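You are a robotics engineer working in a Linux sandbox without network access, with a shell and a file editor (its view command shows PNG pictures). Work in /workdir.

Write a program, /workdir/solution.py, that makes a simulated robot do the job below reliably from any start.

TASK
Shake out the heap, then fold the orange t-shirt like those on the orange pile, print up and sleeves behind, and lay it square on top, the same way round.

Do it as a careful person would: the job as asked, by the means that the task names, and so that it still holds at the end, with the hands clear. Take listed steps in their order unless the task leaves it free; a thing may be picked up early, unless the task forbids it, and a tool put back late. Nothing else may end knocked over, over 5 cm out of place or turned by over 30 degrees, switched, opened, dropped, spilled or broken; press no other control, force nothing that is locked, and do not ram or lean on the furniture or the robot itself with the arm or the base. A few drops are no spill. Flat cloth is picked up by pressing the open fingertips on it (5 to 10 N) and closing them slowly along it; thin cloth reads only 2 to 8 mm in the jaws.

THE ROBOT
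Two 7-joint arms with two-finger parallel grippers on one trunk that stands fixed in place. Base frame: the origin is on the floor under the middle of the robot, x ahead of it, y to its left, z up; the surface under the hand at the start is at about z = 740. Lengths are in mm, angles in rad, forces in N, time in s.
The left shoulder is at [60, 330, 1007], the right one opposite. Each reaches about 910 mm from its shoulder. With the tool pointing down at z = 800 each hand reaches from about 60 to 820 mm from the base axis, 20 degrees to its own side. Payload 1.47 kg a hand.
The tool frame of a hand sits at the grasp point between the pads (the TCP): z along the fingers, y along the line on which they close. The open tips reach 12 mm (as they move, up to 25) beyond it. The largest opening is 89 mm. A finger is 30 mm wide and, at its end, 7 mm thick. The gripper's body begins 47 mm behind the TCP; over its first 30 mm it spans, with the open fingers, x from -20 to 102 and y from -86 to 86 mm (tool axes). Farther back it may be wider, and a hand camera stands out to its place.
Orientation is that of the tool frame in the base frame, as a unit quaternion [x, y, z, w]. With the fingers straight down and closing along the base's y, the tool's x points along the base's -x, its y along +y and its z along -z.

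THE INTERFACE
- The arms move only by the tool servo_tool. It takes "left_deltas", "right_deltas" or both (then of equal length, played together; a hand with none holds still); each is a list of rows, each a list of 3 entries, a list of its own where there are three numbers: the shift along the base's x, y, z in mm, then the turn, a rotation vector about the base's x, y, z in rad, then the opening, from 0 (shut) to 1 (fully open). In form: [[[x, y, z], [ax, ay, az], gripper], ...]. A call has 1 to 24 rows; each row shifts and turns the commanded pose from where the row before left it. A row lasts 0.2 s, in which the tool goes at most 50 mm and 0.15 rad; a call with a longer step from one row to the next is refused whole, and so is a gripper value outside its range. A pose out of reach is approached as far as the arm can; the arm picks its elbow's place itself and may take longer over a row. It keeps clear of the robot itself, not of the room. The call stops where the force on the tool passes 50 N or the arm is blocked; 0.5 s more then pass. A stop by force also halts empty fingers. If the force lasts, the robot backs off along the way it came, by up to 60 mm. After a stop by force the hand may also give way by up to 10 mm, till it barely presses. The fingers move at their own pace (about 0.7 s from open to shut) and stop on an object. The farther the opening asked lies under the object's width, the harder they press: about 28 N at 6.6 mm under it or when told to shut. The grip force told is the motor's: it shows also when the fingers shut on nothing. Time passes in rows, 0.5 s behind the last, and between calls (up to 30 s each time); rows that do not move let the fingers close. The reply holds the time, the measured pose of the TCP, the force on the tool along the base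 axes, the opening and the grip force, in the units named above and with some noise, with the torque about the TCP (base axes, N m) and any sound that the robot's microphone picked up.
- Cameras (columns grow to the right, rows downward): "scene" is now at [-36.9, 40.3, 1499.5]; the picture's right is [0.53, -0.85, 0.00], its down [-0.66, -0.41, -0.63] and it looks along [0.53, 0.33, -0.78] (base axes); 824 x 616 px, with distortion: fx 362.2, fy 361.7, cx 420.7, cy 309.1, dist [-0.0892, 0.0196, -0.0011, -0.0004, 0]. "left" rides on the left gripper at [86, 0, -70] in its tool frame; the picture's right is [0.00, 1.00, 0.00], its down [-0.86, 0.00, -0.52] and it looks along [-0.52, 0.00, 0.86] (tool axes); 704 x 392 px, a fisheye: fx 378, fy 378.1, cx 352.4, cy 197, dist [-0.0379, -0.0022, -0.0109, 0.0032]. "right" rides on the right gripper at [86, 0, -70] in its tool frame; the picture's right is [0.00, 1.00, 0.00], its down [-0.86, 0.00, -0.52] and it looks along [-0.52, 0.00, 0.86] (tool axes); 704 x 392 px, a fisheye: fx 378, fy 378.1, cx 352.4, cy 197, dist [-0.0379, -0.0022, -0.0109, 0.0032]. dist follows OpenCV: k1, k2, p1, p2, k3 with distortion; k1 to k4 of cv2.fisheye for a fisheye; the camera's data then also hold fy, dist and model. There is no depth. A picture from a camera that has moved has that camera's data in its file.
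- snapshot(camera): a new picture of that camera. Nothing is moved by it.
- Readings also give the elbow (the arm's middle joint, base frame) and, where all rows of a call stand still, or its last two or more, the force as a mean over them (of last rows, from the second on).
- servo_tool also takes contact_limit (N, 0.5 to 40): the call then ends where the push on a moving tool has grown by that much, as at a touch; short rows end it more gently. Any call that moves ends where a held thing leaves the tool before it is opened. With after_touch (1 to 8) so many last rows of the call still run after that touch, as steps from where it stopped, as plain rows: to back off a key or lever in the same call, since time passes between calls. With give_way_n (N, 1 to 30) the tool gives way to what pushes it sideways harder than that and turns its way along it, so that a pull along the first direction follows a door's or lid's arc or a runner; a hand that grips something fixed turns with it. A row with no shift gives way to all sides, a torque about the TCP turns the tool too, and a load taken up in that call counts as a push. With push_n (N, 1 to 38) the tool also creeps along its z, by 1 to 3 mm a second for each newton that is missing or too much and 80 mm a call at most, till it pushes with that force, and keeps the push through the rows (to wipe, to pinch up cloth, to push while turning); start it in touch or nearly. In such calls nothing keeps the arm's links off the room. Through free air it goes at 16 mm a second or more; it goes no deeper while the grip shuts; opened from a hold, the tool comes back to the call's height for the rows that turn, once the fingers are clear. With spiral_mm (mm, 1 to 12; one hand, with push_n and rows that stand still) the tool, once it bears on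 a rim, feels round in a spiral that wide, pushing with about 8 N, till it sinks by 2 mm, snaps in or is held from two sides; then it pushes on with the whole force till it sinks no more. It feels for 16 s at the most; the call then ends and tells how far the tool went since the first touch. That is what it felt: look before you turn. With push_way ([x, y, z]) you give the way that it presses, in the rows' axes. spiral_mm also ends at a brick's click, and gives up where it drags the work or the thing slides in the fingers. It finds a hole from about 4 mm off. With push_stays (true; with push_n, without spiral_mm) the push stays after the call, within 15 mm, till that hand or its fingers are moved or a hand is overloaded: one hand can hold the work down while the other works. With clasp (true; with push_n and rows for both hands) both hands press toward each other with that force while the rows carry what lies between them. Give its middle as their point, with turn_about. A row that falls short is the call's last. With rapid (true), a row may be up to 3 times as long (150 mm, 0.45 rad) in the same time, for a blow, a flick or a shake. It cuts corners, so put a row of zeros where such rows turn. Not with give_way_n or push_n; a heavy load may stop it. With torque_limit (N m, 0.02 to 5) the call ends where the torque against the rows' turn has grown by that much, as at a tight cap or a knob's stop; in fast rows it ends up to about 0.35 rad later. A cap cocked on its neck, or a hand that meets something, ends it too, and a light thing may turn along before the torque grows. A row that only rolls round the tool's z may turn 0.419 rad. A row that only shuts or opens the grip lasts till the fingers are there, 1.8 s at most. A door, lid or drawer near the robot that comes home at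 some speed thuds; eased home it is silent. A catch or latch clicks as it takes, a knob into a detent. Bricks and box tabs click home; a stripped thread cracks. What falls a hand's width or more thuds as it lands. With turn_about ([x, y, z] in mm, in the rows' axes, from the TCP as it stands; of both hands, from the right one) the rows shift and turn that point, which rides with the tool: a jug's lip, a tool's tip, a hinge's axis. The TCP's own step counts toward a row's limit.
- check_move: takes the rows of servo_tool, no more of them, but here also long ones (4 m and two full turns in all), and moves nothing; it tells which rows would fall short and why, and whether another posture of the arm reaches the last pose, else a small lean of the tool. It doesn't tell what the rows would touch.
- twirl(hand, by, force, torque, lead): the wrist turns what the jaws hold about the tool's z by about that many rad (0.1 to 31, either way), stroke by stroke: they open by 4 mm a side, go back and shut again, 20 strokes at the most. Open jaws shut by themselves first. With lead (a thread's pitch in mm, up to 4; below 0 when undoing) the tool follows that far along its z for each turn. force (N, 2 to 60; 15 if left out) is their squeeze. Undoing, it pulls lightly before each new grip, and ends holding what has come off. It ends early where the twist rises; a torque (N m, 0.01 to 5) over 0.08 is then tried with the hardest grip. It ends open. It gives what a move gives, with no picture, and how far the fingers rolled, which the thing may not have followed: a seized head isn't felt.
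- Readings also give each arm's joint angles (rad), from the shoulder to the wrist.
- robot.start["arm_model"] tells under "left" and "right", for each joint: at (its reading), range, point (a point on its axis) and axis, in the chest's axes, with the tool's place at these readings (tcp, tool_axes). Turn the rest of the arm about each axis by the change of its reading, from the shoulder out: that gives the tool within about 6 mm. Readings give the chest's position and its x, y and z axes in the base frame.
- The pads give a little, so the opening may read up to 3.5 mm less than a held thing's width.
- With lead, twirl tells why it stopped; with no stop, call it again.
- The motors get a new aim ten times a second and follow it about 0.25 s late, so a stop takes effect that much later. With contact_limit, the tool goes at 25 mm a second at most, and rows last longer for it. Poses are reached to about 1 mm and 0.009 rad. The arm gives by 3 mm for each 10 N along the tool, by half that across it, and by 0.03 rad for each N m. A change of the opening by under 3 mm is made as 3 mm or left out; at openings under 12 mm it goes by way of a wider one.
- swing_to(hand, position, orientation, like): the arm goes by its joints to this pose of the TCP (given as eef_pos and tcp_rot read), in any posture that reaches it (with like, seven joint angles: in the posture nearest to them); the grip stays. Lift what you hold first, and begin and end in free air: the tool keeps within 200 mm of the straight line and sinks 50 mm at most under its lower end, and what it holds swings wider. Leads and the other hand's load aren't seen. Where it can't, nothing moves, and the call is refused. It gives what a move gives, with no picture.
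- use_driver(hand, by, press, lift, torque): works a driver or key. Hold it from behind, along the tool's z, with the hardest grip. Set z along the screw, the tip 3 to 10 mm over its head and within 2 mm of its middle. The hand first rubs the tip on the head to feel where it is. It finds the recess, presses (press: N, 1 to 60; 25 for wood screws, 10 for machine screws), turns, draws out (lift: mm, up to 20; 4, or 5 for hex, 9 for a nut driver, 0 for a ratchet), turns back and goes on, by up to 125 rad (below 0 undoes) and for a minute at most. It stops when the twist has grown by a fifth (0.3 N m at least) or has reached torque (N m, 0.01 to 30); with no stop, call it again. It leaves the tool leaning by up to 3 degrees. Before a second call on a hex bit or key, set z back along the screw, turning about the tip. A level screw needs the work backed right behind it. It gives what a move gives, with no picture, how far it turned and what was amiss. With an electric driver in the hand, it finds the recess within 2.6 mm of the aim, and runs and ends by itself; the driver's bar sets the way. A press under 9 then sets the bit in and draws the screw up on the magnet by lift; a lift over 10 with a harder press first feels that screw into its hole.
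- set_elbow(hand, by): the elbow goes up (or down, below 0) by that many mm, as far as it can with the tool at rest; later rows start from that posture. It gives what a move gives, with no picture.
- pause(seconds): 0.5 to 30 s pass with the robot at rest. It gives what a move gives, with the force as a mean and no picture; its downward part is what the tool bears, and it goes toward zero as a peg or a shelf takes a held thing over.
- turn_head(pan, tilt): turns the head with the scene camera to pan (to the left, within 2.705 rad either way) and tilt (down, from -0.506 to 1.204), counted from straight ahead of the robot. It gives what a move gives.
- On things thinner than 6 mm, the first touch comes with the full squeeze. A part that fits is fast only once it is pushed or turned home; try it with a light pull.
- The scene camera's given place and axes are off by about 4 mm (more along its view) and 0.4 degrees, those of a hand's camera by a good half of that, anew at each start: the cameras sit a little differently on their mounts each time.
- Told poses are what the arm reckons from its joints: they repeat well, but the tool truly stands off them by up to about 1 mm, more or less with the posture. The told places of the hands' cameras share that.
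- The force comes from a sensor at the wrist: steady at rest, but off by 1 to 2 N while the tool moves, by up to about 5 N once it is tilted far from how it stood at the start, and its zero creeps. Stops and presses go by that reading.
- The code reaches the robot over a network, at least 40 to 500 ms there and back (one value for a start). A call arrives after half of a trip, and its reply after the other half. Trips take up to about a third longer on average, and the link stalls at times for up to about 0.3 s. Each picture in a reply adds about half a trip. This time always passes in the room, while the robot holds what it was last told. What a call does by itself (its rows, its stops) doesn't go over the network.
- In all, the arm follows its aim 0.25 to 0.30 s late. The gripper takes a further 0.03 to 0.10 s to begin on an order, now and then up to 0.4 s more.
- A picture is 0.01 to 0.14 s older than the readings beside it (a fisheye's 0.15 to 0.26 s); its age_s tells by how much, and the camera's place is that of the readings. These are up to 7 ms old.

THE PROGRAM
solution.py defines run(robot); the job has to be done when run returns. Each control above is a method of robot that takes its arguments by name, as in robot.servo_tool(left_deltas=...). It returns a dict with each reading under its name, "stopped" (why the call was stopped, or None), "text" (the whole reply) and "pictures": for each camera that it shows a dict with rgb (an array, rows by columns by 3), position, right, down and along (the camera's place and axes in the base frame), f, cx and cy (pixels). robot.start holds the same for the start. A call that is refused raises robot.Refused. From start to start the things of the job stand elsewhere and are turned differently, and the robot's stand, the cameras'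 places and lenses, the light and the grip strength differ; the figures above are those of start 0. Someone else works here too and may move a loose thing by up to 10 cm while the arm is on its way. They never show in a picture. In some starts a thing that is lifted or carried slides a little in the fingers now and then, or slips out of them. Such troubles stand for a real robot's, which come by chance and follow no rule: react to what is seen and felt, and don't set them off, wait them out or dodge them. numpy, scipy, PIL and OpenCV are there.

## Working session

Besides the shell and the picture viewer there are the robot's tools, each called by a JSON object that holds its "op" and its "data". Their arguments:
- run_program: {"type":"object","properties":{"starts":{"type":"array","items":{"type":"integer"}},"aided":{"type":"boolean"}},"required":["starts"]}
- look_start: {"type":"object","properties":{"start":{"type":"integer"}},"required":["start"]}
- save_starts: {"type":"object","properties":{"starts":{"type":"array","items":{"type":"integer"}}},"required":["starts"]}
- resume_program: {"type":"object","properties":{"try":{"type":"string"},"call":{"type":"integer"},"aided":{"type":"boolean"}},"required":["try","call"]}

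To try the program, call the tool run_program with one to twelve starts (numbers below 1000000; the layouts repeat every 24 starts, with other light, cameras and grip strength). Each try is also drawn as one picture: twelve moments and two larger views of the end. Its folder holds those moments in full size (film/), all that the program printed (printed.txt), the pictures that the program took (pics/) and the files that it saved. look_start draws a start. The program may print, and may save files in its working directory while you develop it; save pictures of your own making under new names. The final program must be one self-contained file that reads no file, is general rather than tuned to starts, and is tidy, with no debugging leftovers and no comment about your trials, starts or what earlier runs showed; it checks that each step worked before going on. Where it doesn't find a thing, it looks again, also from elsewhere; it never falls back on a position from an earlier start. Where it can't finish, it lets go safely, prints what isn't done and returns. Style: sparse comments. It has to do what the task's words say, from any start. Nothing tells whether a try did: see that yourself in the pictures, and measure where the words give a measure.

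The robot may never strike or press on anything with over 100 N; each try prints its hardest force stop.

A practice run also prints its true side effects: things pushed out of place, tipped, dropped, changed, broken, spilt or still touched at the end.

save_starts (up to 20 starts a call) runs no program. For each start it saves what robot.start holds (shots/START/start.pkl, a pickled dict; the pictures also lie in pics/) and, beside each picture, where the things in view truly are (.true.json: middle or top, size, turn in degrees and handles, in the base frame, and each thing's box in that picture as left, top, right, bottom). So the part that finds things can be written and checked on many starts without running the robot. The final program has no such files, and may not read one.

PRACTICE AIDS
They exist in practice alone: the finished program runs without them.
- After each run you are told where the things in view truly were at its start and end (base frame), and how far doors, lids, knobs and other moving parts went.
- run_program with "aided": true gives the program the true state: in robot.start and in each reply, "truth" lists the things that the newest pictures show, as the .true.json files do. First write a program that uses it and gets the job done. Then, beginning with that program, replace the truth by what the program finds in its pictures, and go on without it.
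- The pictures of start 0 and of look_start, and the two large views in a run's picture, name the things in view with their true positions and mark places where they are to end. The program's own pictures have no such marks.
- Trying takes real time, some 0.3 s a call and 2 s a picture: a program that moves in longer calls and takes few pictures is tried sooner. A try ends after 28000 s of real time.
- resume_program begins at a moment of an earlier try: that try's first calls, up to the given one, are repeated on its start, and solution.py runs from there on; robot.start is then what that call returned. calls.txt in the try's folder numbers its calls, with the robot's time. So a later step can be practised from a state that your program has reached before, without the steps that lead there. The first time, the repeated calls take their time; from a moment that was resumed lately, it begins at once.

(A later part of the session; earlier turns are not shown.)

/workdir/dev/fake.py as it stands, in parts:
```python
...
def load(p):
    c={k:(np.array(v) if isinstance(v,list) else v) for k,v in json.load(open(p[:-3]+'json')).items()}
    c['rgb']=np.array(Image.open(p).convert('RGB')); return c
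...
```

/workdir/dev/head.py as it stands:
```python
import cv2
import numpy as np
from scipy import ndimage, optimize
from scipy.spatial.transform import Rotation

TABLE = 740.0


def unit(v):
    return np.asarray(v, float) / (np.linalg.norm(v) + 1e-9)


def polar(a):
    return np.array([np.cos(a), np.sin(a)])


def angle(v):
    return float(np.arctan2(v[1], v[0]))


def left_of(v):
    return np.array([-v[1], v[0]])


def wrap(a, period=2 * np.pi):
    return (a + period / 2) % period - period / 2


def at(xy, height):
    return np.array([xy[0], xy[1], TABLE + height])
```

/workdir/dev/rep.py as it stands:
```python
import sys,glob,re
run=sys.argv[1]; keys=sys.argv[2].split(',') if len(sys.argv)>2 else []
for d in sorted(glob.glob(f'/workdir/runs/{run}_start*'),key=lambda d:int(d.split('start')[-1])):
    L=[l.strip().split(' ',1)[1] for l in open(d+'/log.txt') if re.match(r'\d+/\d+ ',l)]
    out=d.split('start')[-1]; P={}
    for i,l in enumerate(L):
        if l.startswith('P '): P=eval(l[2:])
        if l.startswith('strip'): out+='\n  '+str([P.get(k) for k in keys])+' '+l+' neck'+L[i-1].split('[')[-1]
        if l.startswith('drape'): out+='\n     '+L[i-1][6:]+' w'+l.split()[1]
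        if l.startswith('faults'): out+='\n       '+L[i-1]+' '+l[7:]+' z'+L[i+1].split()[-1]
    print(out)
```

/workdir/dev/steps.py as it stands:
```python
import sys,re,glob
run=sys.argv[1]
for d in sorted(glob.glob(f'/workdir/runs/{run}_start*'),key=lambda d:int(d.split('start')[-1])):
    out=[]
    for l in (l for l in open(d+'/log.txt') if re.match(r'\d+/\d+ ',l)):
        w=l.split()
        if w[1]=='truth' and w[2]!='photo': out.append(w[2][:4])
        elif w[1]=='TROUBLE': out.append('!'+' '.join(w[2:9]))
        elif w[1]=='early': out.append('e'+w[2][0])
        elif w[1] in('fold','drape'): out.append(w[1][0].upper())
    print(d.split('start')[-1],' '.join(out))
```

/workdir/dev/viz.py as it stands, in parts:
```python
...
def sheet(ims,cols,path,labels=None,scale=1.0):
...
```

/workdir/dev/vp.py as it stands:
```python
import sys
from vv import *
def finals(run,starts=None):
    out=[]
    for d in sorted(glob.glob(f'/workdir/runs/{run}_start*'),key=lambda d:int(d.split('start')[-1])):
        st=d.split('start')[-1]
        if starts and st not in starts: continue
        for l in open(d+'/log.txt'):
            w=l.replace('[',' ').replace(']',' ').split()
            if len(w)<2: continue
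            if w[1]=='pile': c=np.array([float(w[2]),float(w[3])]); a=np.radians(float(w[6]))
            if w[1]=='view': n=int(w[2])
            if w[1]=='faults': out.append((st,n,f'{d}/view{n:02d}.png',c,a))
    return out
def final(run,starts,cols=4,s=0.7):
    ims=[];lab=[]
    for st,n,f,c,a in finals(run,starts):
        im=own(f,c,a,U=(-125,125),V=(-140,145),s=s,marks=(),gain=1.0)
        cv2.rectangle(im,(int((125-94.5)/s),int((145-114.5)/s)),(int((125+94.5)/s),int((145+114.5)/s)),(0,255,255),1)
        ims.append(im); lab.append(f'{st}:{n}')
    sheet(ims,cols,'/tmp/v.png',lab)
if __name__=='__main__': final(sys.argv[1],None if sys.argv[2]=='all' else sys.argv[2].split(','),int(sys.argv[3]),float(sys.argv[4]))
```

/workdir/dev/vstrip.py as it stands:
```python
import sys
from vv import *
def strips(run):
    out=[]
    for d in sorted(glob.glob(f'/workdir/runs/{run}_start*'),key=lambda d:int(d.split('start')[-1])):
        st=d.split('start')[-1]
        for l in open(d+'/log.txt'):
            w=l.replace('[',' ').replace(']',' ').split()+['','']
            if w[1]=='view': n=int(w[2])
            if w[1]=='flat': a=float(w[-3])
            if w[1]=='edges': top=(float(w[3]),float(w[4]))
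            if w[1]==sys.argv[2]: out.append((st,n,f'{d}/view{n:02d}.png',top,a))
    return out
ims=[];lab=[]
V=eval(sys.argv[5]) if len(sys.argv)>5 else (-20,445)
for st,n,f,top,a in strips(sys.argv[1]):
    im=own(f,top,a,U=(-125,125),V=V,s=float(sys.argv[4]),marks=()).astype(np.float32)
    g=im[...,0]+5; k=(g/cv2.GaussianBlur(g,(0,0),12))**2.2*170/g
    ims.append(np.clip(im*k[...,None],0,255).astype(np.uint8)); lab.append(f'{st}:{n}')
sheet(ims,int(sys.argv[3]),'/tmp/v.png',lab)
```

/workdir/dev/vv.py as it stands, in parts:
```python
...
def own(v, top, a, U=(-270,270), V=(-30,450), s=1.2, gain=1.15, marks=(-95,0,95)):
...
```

{"op": "run_program", "data": {"starts": [97,98,100,101,102,103,104,105,107,109,110,115], "aided": true}}

```text
start 97: the program ran to its end; ended at 237 s after 134 calls; force stops 0; side effects: none; picture: runs/018_start97/film.png
truly, at the start (base frame, mm): orange t-shirt middle [419.0, 384.0, 772.0], its own corners (two of the hem, then the upper outer ends) [[422.0, 322.0, 742.0], [422.0, 371.0, 741.0], [515.0, 416.0, 741.0], [348.0, 336.0, 741.0]], the middle of its top edge [440.0, 472.0, 744.0], 20% lying open; folded orange t-shirt middle [356.0, 15.0, 771.0], turned -94.0 degrees; folded orange t-shirt middle [366.0, 14.0, 750.0], turned -97.0 degrees; card tray middle [615.0, -45.0, 762.0], turned -90.0 degrees; preamp leaflet middle [824.0, 130.0, 873.0], turned -90.0 degrees
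truly, at the end (base frame, mm): orange t-shirt middle [352.0, 23.0, 794.0], its own corners (two of the hem, then the upper outer ends) [[439.0, 17.0, 819.0], [440.0, -1.0, 809.0], [388.0, 46.0, 790.0], [374.0, -7.0, 795.0]], the middle of its top edge [425.0, 21.0, 812.0], 25% lying open; folded orange t-shirt middle [356.0, 15.0, 771.0], turned -94.0 degrees; folded orange t-shirt middle [366.0, 14.0, 750.0], turned -97.0 degrees

start 98: the program ran to its end; ended at 281 s after 134 calls; force stops 0; side effects: none; picture: runs/018_start98/film.png
truly, at the start (base frame, mm): orange t-shirt middle [469.0, 434.0, 772.0], its own corners (two of the hem, then the upper outer ends) [[472.0, 372.0, 742.0], [471.0, 421.0, 741.0], [565.0, 466.0, 741.0], [398.0, 387.0, 741.0]], the middle of its top edge [490.0, 523.0, 744.0], 20% lying open; folded orange t-shirt middle [387.0, 42.0, 771.0], turned -87.0 degrees; folded orange t-shirt middle [398.0, 47.0, 750.0], turned -90.0 degrees; card tray middle [660.0, 10.0, 762.0], turned -88.0 degrees
truly, at the end (base frame, mm): orange t-shirt middle [388.0, 56.0, 794.0], its own corners (two of the hem, then the upper outer ends) [[474.0, 64.0, 796.0], [457.0, 32.0, 791.0], [403.0, 82.0, 791.0], [447.0, 39.0, 790.0]], the middle of its top edge [489.0, 55.0, 783.0], 26% lying open; folded orange t-shirt middle [387.0, 42.0, 771.0], turned -87.0 degrees; folded orange t-shirt middle [398.0, 47.0, 750.0], turned -90.0 degrees
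truly, parts that move: blue box inner wall turns from 90 (shut) to 0 (open) degrees: -0 at the start, -0 to -0 on the way, -0 at the end; blue box wall top turns from 90 (shut) to 0 (open) degrees: -0 at the start, -0 to -0 on the way, -0 at the end

start 100: the program ran to its end; ended at 259 s after 134 calls; force stops 0; side effects: none; picture: runs/018_start100/film.png
truly, at the start (base frame, mm): orange t-shirt middle [419.0, 434.0, 772.0], its own corners (two of the hem, then the upper outer ends) [[422.0, 372.0, 742.0], [421.0, 421.0, 741.0], [515.0, 466.0, 741.0], [348.0, 387.0, 741.0]], the middle of its top edge [440.0, 523.0, 744.0], 20% lying open; folded orange t-shirt middle [326.0, 1.0, 771.0], turned -89.0 degrees; folded orange t-shirt middle [336.0, 4.0, 750.0], turned -92.0 degrees; card tray middle [600.0, 26.0, 762.0], turned -90.0 degrees
truly, at the end (base frame, mm): orange t-shirt middle [336.0, 16.0, 795.0], its own corners (two of the hem, then the upper outer ends) [[429.0, 12.0, 797.0], [414.0, -10.0, 797.0], [363.0, 43.0, 792.0], [398.0, 1.0, 800.0]], the middle of its top edge [426.0, -2.0, 796.0], 26% lying open; folded orange t-shirt middle [326.0, 1.0, 771.0], turned -89.0 degrees; folded orange t-shirt middle [336.0, 4.0, 750.0], turned -92.0 degrees; card tray middle [600.0, 26.0, 762.0], turned -90.0 degrees
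truly, parts that move: blue box inner wall turns from 90 (shut) to 0 (open) degrees: -0 at the start, -0 to -0 on the way, -0 at the end; blue box wall top turns from 90 (shut) to 0 (open) degrees: -0 at the start, -0 to -0 on the way, -0 at the end

start 101: the program ran to its end; ended at 266 s after 134 calls; force stops 0; side effects: none; picture: runs/018_start101/film.png
truly, at the start (base frame, mm): orange t-shirt middle [569.0, 334.0, 772.0], its own corners (two of the hem, then the upper outer ends) [[572.0, 272.0, 742.0], [572.0, 321.0, 741.0], [665.0, 366.0, 741.0], [498.0, 286.0, 741.0]], the middle of its top edge [590.0, 422.0, 744.0], 20% lying open; folded orange t-shirt middle [504.0, -46.0, 771.0], turned -87.0 degrees; folded orange t-shirt middle [515.0, -41.0, 750.0], turned -90.0 degrees
truly, at the end (base frame, mm): orange t-shirt middle [516.0, -65.0, 798.0], its own corners (two of the hem, then the upper outer ends) [[615.0, -14.0, 798.0], [612.0, -29.0, 795.0], [517.0, -9.0, 824.0], [524.0, -61.0, 806.0]], the middle of its top edge [521.0, -154.0, 801.0], 27% lying open; folded orange t-shirt middle [504.0, -46.0, 771.0], turned -87.0 degrees; folded orange t-shirt middle [515.0, -41.0, 750.0], turned -90.0 degrees

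start 102: the program ran to its end; ended at 258 s after 134 calls; force stops 0; side effects: none; picture: runs/018_start102/film.png
truly, at the start (base frame, mm): orange t-shirt middle [519.0, 434.0, 772.0], its own corners (two of the hem, then the upper outer ends) [[522.0, 372.0, 742.0], [522.0, 421.0, 741.0], [615.0, 466.0, 741.0], [448.0, 386.0, 741.0]], the middle of its top edge [540.0, 522.0, 744.0], 20% lying open; folded orange t-shirt middle [442.0, 63.0, 771.0], turned -82.0 degrees; folded orange t-shirt middle [454.0, 73.0, 750.0], turned -85.0 degrees; earplug case middle [480.0, -245.0, 749.0], turned -2.0 degrees
truly, at the end (base frame, mm): orange t-shirt middle [437.0, 77.0, 799.0], its own corners (two of the hem, then the upper outer ends) [[539.0, 105.0, 797.0], [418.0, 3.0, 784.0], [473.0, 117.0, 795.0], [491.0, 65.0, 797.0]], the middle of its top edge [477.0, 59.0, 819.0], 22% lying open; folded orange t-shirt middle [442.0, 63.0, 771.0], turned -82.0 degrees; folded orange t-shirt middle [454.0, 73.0, 750.0], turned -85.0 degrees
truly, parts that move: blue box inner wall turns from 90 (shut) to 0 (open) degrees: -0 at the start, -0 to -0 on the way, -0 at the end; blue box wall top turns from 90 (shut) to 0 (open) degrees: -0 at the start, -0 to -0 on the way, -0 at the end

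start 103: the program ran to its end; ended at 270 s after 134 calls; force stops 0; side effects: none; picture: runs/018_start103/film.png
truly, at the start (base frame, mm): orange t-shirt middle [469.0, 434.0, 772.0], its own corners (two of the hem, then the upper outer ends) [[472.0, 372.0, 742.0], [471.0, 421.0, 741.0], [565.0, 466.0, 741.0], [398.0, 387.0, 741.0]], the middle of its top edge [490.0, 523.0, 744.0], 20% lying open; folded orange t-shirt middle [404.0, 36.0, 771.0], turned -96.0 degrees; folded orange t-shirt middle [413.0, 34.0, 750.0], turned -98.0 degrees; card tray middle [665.0, 5.0, 762.0], turned -90.0 degrees; earplug case middle [430.0, -245.0, 749.0], turned -2.0 degrees
truly, at the end (base frame, mm): orange t-shirt middle [425.0, 40.0, 795.0], its own corners (two of the hem, then the upper outer ends) [[522.0, 35.0, 799.0], [527.0, 6.0, 787.0], [474.0, 72.0, 797.0], [432.0, -12.0, 795.0]], the middle of its top edge [493.0, 27.0, 791.0], 24% lying open; folded orange t-shirt middle [404.0, 36.0, 771.0], turned -96.0 degrees; folded orange t-shirt middle [413.0, 34.0, 750.0], turned -98.0 degrees
truly, parts that move: blue box inner wall turns from 90 (shut) to 0 (open) degrees: -0 at the start, -0 to -0 on the way, -0 at the end; blue box wall top turns from 90 (shut) to 0 (open) degrees: -0 at the start, -0 to -0 on the way, -0 at the end

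start 104: the program ran to its end; ended at 257 s after 135 calls; force stops 0; side effects: none; picture: runs/018_start104/film.png
truly, at the start (base frame, mm): orange t-shirt middle [469.0, 334.0, 772.0], its own corners (two of the hem, then the upper outer ends) [[472.0, 272.0, 742.0], [472.0, 321.0, 741.0], [565.0, 366.0, 741.0], [398.0, 286.0, 741.0]], the middle of its top edge [490.0, 422.0, 744.0], 20% lying open; folded orange t-shirt middle [391.0, -80.0, 771.0], turned -95.0 degrees; folded orange t-shirt middle [401.0, -82.0, 750.0], turned -98.0 degrees; card tray middle [665.0, -95.0, 762.0], turned -90.0 degrees; preamp leaflet middle [874.0, 80.0, 873.0], turned -90.0 degrees
truly, at the end (base frame, mm): orange t-shirt middle [451.0, -82.0, 793.0], its own corners (two of the hem, then the upper outer ends) [[566.0, -80.0, 793.0], [549.0, -99.0, 749.0], [495.0, -39.0, 795.0], [469.0, -132.0, 800.0]], the middle of its top edge [406.0, -86.0, 811.0], 22% lying open; folded orange t-shirt middle [391.0, -80.0, 771.0], turned -95.0 degrees; folded orange t-shirt middle [401.0, -82.0, 750.0], turned -98.0 degrees
truly, parts that move: blue box inner wall turns from 90 (shut) to 0 (open) degrees: -0 at the start, -0 to -0 on the way, -0 at the end; blue box wall top turns from 90 (shut) to 0 (open) degrees: -0 at the start, -0 to -0 on the way, -0 at the end

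start 105: the program ran to its end; ended at 229 s after 134 calls; force stops 0; side effects: none; picture: runs/018_start105/film.png
truly, at the start (base frame, mm): orange t-shirt middle [419.0, 384.0, 772.0], its own corners (two of the hem, then the upper outer ends) [[422.0, 322.0, 742.0], [422.0, 371.0, 741.0], [515.0, 416.0, 741.0], [348.0, 336.0, 741.0]], the middle of its top edge [440.0, 472.0, 744.0], 20% lying open; folded orange t-shirt middle [335.0, -22.0, 771.0], turned -88.0 degrees; folded orange t-shirt middle [345.0, -17.0, 750.0], turned -91.0 degrees; card tray middle [605.0, -39.0, 762.0], turned -88.0 degrees
truly, at the end (base frame, mm): orange t-shirt middle [339.0, 68.0, 777.0], its own corners (two of the hem, then the upper outer ends) [[306.0, 184.0, 745.0], [354.0, 109.0, 746.0], [329.0, 17.0, 795.0], [461.0, 97.0, 741.0]], the middle of its top edge [453.0, 87.0, 749.0], 31% lying open; folded orange t-shirt middle [335.0, -21.0, 771.0], turned -88.0 degrees; folded orange t-shirt middle [345.0, -17.0, 750.0], turned -91.0 degrees
truly, parts that move: blue box inner wall turns from 90 (shut) to 0 (open) degrees: -0 at the start, -0 to -0 on the way, -0 at the end

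start 107: the program ran to its end; ended at 259 s after 134 calls; force stops 0; side effects: none; picture: runs/018_start107/film.png
truly, at the start (base frame, mm): orange t-shirt middle [419.0, 434.0, 772.0], its own corners (two of the hem, then the upper outer ends) [[422.0, 372.0, 742.0], [422.0, 421.0, 741.0], [515.0, 466.0, 741.0], [348.0, 386.0, 741.0]], the middle of its top edge [440.0, 522.0, 744.0], 20% lying open; folded orange t-shirt middle [355.0, 47.0, 771.0], turned -88.0 degrees; folded orange t-shirt middle [365.0, 52.0, 750.0], turned -91.0 degrees; card tray middle [615.0, 5.0, 762.0], turned -90.0 degrees; earplug case middle [380.0, -245.0, 749.0], turned -2.0 degrees
truly, at the end (base frame, mm): orange t-shirt middle [344.0, 53.0, 797.0], its own corners (two of the hem, then the upper outer ends) [[447.0, 60.0, 808.0], [392.0, -23.0, 792.0], [356.0, 96.0, 790.0], [368.0, 2.0, 804.0]], the middle of its top edge [429.0, 45.0, 810.0], 23% lying open; folded orange t-shirt middle [355.0, 47.0, 771.0], turned -88.0 degrees; folded orange t-shirt middle [365.0, 52.0, 750.0], turned -91.0 degrees
truly, parts that move: blue box inner wall turns from 90 (shut) to 0 (open) degrees: -0 at the start, -0 to -0 on the way, -0 at the end; blue box wall top turns from 90 (shut) to 0 (open) degrees: -0 at the start, -0 to -0 on the way, -0 at the end

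start 109: the program ran to its end; ended at 183 s after 86 calls; force stops 0; side effects: none; picture: runs/018_start109/film.png
truly, at the start (base frame, mm): orange t-shirt middle [469.0, 334.0, 772.0], its own corners (two of the hem, then the upper outer ends) [[472.0, 272.0, 742.0], [471.0, 321.0, 741.0], [565.0, 366.0, 741.0], [398.0, 287.0, 741.0]], the middle of its top edge [490.0, 423.0, 744.0], 20% lying open; folded orange t-shirt middle [392.0, -78.0, 771.0], turned -84.0 degrees; folded orange t-shirt middle [404.0, -69.0, 750.0], turned -86.0 degrees; card tray middle [665.0, -95.0, 762.0], turned -90.0 degrees
truly, at the end (base frame, mm): orange t-shirt middle [412.0, 385.0, 753.0], its own corners (two of the hem, then the upper outer ends) [[418.0, 625.0, 749.0], [390.0, 428.0, 745.0], [317.0, 240.0, 741.0], [464.0, 361.0, 744.0]], the middle of its top edge [383.0, 270.0, 746.0], 44% lying open; card tray middle [665.0, -95.0, 762.0], turned -90.0 degrees; folded orange t-shirt middle [392.0, -78.0, 771.0], turned -84.0 degrees; folded orange t-shirt middle [404.0, -69.0, 750.0], turned -86.0 degrees; earplug case middle [430.0, -345.0, 749.0], turned -2.0 degrees; guitar tuner middle [547.0, -435.0, 748.0], turned -93.0 degrees; pick tin middle [468.0, -440.0, 749.0], turned -85.0 degrees; valve carton middle [390.0, -435.0, 752.0], turned -94.0 degrees; microphone leaflet middle [873.0, 520.0, 873.0], turned -90.0 degrees

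start 110: the program ran to its end; ended at 270 s after 134 calls; force stops 0; side effects: none; picture: runs/018_start110/film.png
truly, at the start (base frame, mm): orange t-shirt middle [469.0, 384.0, 772.0], its own corners (two of the hem, then the upper outer ends) [[472.0, 322.0, 742.0], [471.0, 371.0, 741.0], [565.0, 416.0, 741.0], [398.0, 337.0, 741.0]], the middle of its top edge [490.0, 473.0, 744.0], 20% lying open; folded orange t-shirt middle [410.0, 40.0, 771.0], turned -84.0 degrees; folded orange t-shirt middle [422.0, 48.0, 750.0], turned -87.0 degrees; card tray middle [665.0, -45.0, 762.0], turned -90.0 degrees; preamp leaflet middle [874.0, 130.0, 873.0], turned -90.0 degrees; earplug case middle [430.0, -295.0, 749.0], turned -2.0 degrees
truly, at the end (base frame, mm): orange t-shirt middle [395.0, 46.0, 793.0], its own corners (two of the hem, then the upper outer ends) [[494.0, 95.0, 799.0], [505.0, 18.0, 807.0], [421.0, 90.0, 791.0], [429.0, 3.0, 800.0]], the middle of its top edge [487.0, 57.0, 793.0], 27% lying open; folded orange t-shirt middle [410.0, 40.0, 771.0], turned -84.0 degrees; folded orange t-shirt middle [422.0, 48.0, 750.0], turned -87.0 degrees

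start 115: the program ran to its end; ended at 264 s after 134 calls; force stops 0; side effects: none; picture: runs/018_start115/film.png
truly, at the start (base frame, mm): orange t-shirt middle [469.0, 434.0, 772.0], its own corners (two of the hem, then the upper outer ends) [[472.0, 372.0, 742.0], [472.0, 421.0, 741.0], [565.0, 466.0, 741.0], [398.0, 386.0, 741.0]], the middle of its top edge [490.0, 522.0, 744.0], 20% lying open; folded orange t-shirt middle [396.0, 113.0, 771.0], turned -96.0 degrees; folded orange t-shirt middle [406.0, 111.0, 750.0], turned -98.0 degrees; card tray middle [665.0, 5.0, 762.0], turned -90.0 degrees; earplug case middle [430.0, -245.0, 749.0], turned -2.0 degrees
truly, at the end (base frame, mm): orange t-shirt middle [391.0, 114.0, 794.0], its own corners (two of the hem, then the upper outer ends) [[475.0, 127.0, 795.0], [463.0, 65.0, 798.0], [403.0, 153.0, 796.0], [404.0, 85.0, 791.0]], the middle of its top edge [480.0, 98.0, 787.0], 27% lying open; folded orange t-shirt middle [396.0, 113.0, 771.0], turned -96.0 degrees; folded orange t-shirt middle [406.0, 111.0, 750.0], turned -98.0 degrees
truly, parts that move: blue box inner wall turns from 90 (shut) to 0 (open) degrees: -0 at the start, -0 to -0 on the way, -0 at the end; blue box wall top turns from 90 (shut) to 0 (open) degrees: -0 at the start, -0 to -0 on the way, -0 at the end
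```

```bash
cd /workdir/dev; python3 steps.py 018; python3 rep.py 018 hin,edge,dv,dopen,tilt,hem; grep -B1 hemfold /workdir/runs/018_*/log.txt | grep pinch| cut -d/ -f4- | cut -c1-120;  python3 vp.py 018 all 6 0.85; cp /tmp/v.png /tmp/v1.png; python3 vstrip.py 018 packet 6 0.9 "(-30,260)"
```

```text
97 shak hung diag shou F F F F D end pres
98 shak hung diag shou F F F F D end pres
100 shak hung diag shou F F F F D end pres
101 shak hung diag shou F F F F D end pres
102 shak hung diag shou F F F F D end pres
103 shak hung diag shou F F F F D end pres
104 shak hung diag shou F F F F D end pres
105 shak hung diag shou F F F F D end pres
107 shak hung diag shou F F F F D end pres
109 shak hung diag hung diag hung diag
110 shak hung diag shou F F F F D end pres
115 shak hung diag shou F F F F D end pres
97
  [34, 12, 47, 0.56, 0, 81] strip 68.4 [5.2 -1.66] neck 4.51 16.55]
     [[4 16.3 4.8] [5 17.3 4.8]] w128
       view 12 [-87.4 98.4 -102 105] 9.54 -3.29 0.917 0.058 z826
       view 13 [-87.3 103 -102 105] 9.24 -2.69 0.914 0.0363 z824
98
  [14, 32, 46, 0.62, 0.04, 81] strip 70.8 [10.4 -0.552] neck-9.23 11.73]
     [[5.3 23.9 4] [6.3 19.1 6.62]] w131
       view 12 [-85.5 107 -101 113] 28.5 19.5 0.638 0.0779 z842
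       view 13 [-87.2 107 -102 113] 27.8 20.3 0.731 0.0671 z833
100
  [30, 12, 49, 0.62, 0, 81] strip 69.4 [0.623 7.3] neck-5.83  9.36]
     [[7 20.5 5.9] [6.2 22.9 5.4]] w129
       view 12 [-96 110 -102 119] 19.8 7.52 0.878 0.0532 z828
       view 13 [-97.5 111 -102 117] 18 6.41 0.898 0.058 z819
101
  [34, 25, 42, 0.62, 0.07, 81] strip 69.9 [-0.303 -0.494] neck-11.34  10.73]
     [[6.4 16.6 2.76] [8.8 21.8 3.26]] w128
102
  [14, 12, 47, 0.56, 0, 81] strip 52.6 [17.5 -9.18] neck-0.6   3.19]
     [[7.2 22.3 6] [6.8 13.9 4.55]] w132
       view 12 [-83.7 104 -103 102] -7.75 3.13 0.959 0.0873 z843
       view 13 [-83.7 107 -103 102] -5.67 4 0.931 0.0732 z836
103
  [30, 32, 46, 0.62, 0.04, 81] strip 72.4 [-0.34 -0.818] neck-5.25 12.27]
     [[8.7 25.2 4.9] [8.4 25.1 6.18]] w131
       view 12 [-91 91.7 -102 122] 7.24 15 0.886 0.0542 z828
       view 13 [-92.1 94.3 -103 123] 6.98 15.3 0.854 0.0418 z827
104
  [34, 12, 49, 0.62, 0, 87] strip 73.4 [4.01 1.87] neck-4.67 17.59]
     [[7.9 25.2 7.6] [9.7 28.4 9.3]] w128
105
  [14, 25, 42, 0.62, 0.07, 87] strip 78 [1.08 -1.26] neck-4.17 14.43]
     [[4.8 6.1 0.856] [5.1 7.4 1.86]] w129
107
  [30, 12, 47, 0.56, 0, 87] strip 71.8 [0.417 -7.63] neck-7.48 10.92]
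     [[4.5 27.1 5] [4.5 26.6 8.09]] w131
       view 12 [-86.7 89.6 -102 109] -4.63 -18.4 0.95 0.0329 z828
       view 13 [-88.6 90.2 -101 111] -3.91 -16.5 0.962 0.0245 z820
109
110
  [14, 12, 49, 0.62, 0, 87] strip 80.2 [3.76 0.509] neck-11.63   5.27]
     [[6.4 20 6.2] [6.4 4.4 6.3]] w131
       view 12 [-89 102 -107 103] 5.07 -18.1 0.874 0.0384 z821
       view 13 [-89.4 104 -108 102] 3.09 -17.6 0.928 0.0225 z813
115
  [30, 25, 42, 0.62, 0.07, 87] strip 87.3 [10.7 7.67] neck2.29 3.85]
     [[7.6 17.9 3.76] [7.9 13.5 3.59]] w133
       view 12 [-100 95.5 -102 108] -9.75 -7.93 0.834 0.0828 z824
       view 13 [-100 97.5 -102 108] -8.58 -6.19 0.862 0.0587 z815
018_start100/log.txt-178/1003 pinch [[9 10.6 5.06]]
018_start101/log.txt-184/966 pinch [[5.6 16.2 4.5]]
018_start102/log.txt-177/948 pinch [[6.8 3.3 2.67]]
018_start103/log.txt-185/994 pinch [[7.6 10.7 4.76]]
018_start104/log.txt-174/926 pinch [[7.6 6.1 5.8]]
018_start105/log.txt-157/877 pinch [[4.5 14.2 2.07]]
018_start107/log.txt-180/1002 pinch [[7.2 10 3.06]]
018_start110/log.txt-186/969 pinch [[6.7 3.5 1.77]]
018_start115/log.txt-185/940 pinch [[7.9 5.6 2.06]]
018_start97/log.txt-165/903 pinch [[3.6 28.2 5.9]]
018_start98/log.txt-194/945 pinch [[6.9 11.4 2.57]]
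```

View /tmp/v1.png

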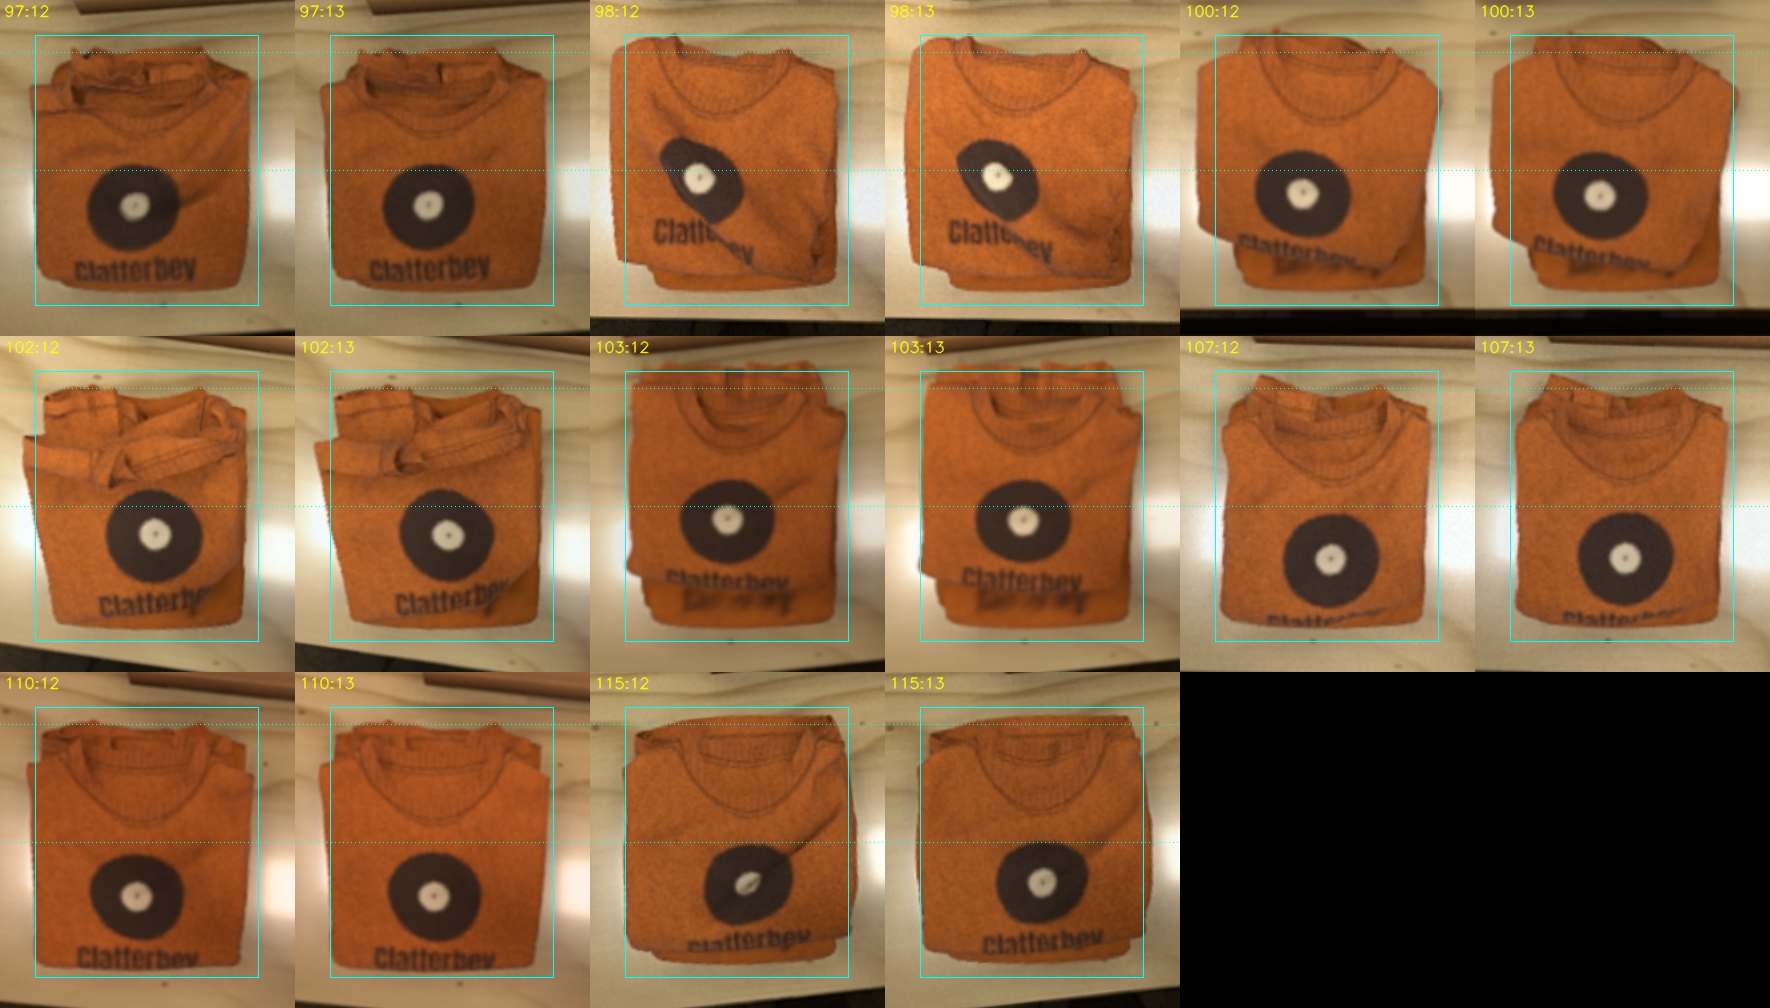

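View /tmp/v.png

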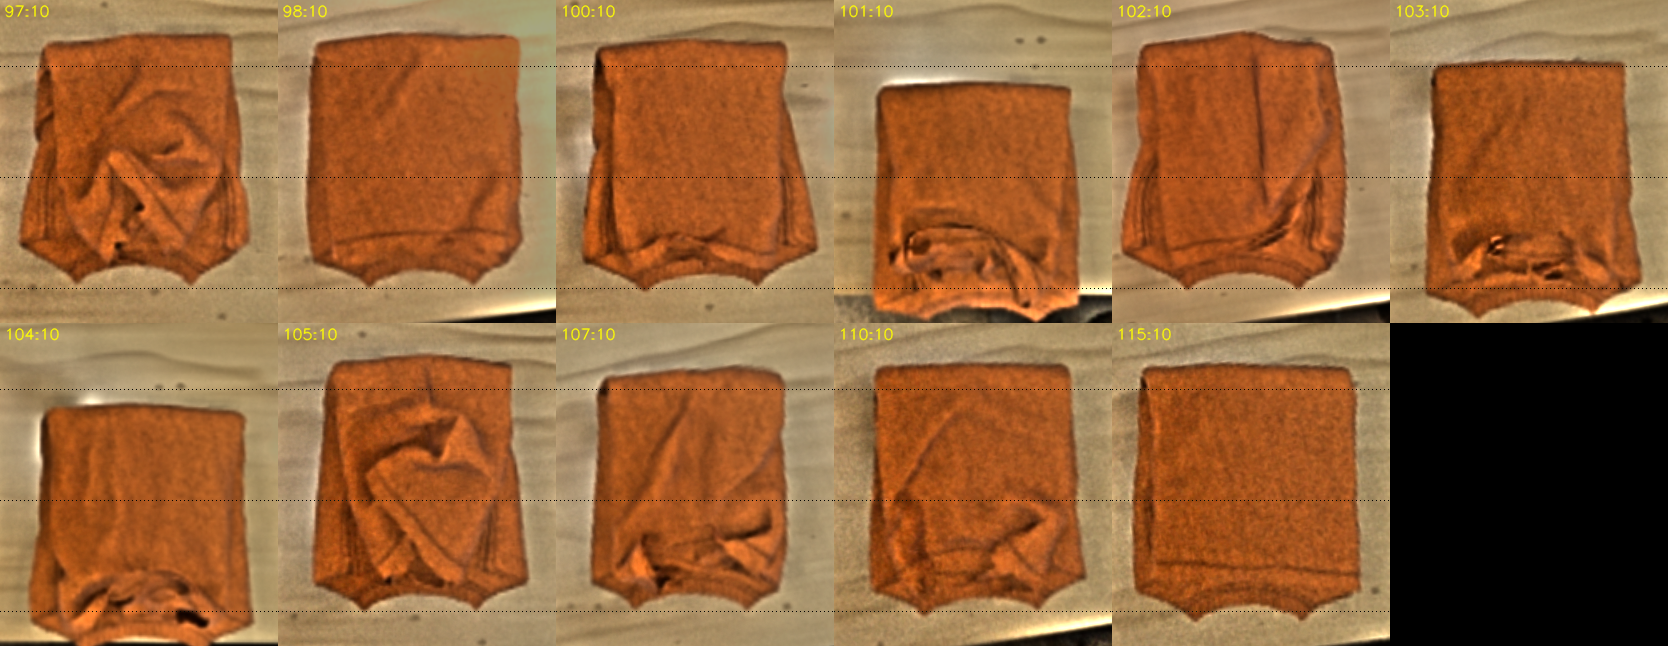

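```bash
cd /workdir/dev; cat > vd.py <<'E'
import sys
from vv import *
from vp import finals
def drape(items,scale,out='/tmp/v.png',N=4):
    ims=[];lab=[]
    for it in items:
        run,s,k=it.split(':'); k=int(k)
        d=f'/workdir/runs/{run}_start{s}'
        _,n,f,c,a=finals(run,[s])[k]
        fs=sorted(glob.glob(d+'/pics/*_scene.png'))[1:][N*k:N*k+N]
        for g in fs:
            p=load(g); q=at(c,170)-p['position']; z=q@p['along']
            u,v=p['f']*(q@p['right'])/z+p['cx'],p['f']*(q@p['down'])/z+p['cy']
            im=cv2.getRectSubPix(p['rgb'],(170,200),(float(u),float(v)+10)).astype(np.float32)
            im=np.clip(im*200/np.percentile(im[...,0],90),0,255).astype(np.uint8)
            ims.append(cv2.resize(im,(293,345),interpolation=cv2.INTER_CUBIC)); lab.append(it)
        im=own(f,c,a,U=(-146,147),V=(-172,173),s=1.0,marks=())
        ims.append(im); lab.append(s)
    sheet(ims,N+1,out,lab,scale)
if __name__=='__main__': drape(sys.argv[1].split(','),float(sys.argv[2]))
E
python3 vd.py 016:55:0,016:60:0,016:61:0,017:80:0,016:66:0 1
```

```text
(no output)
```

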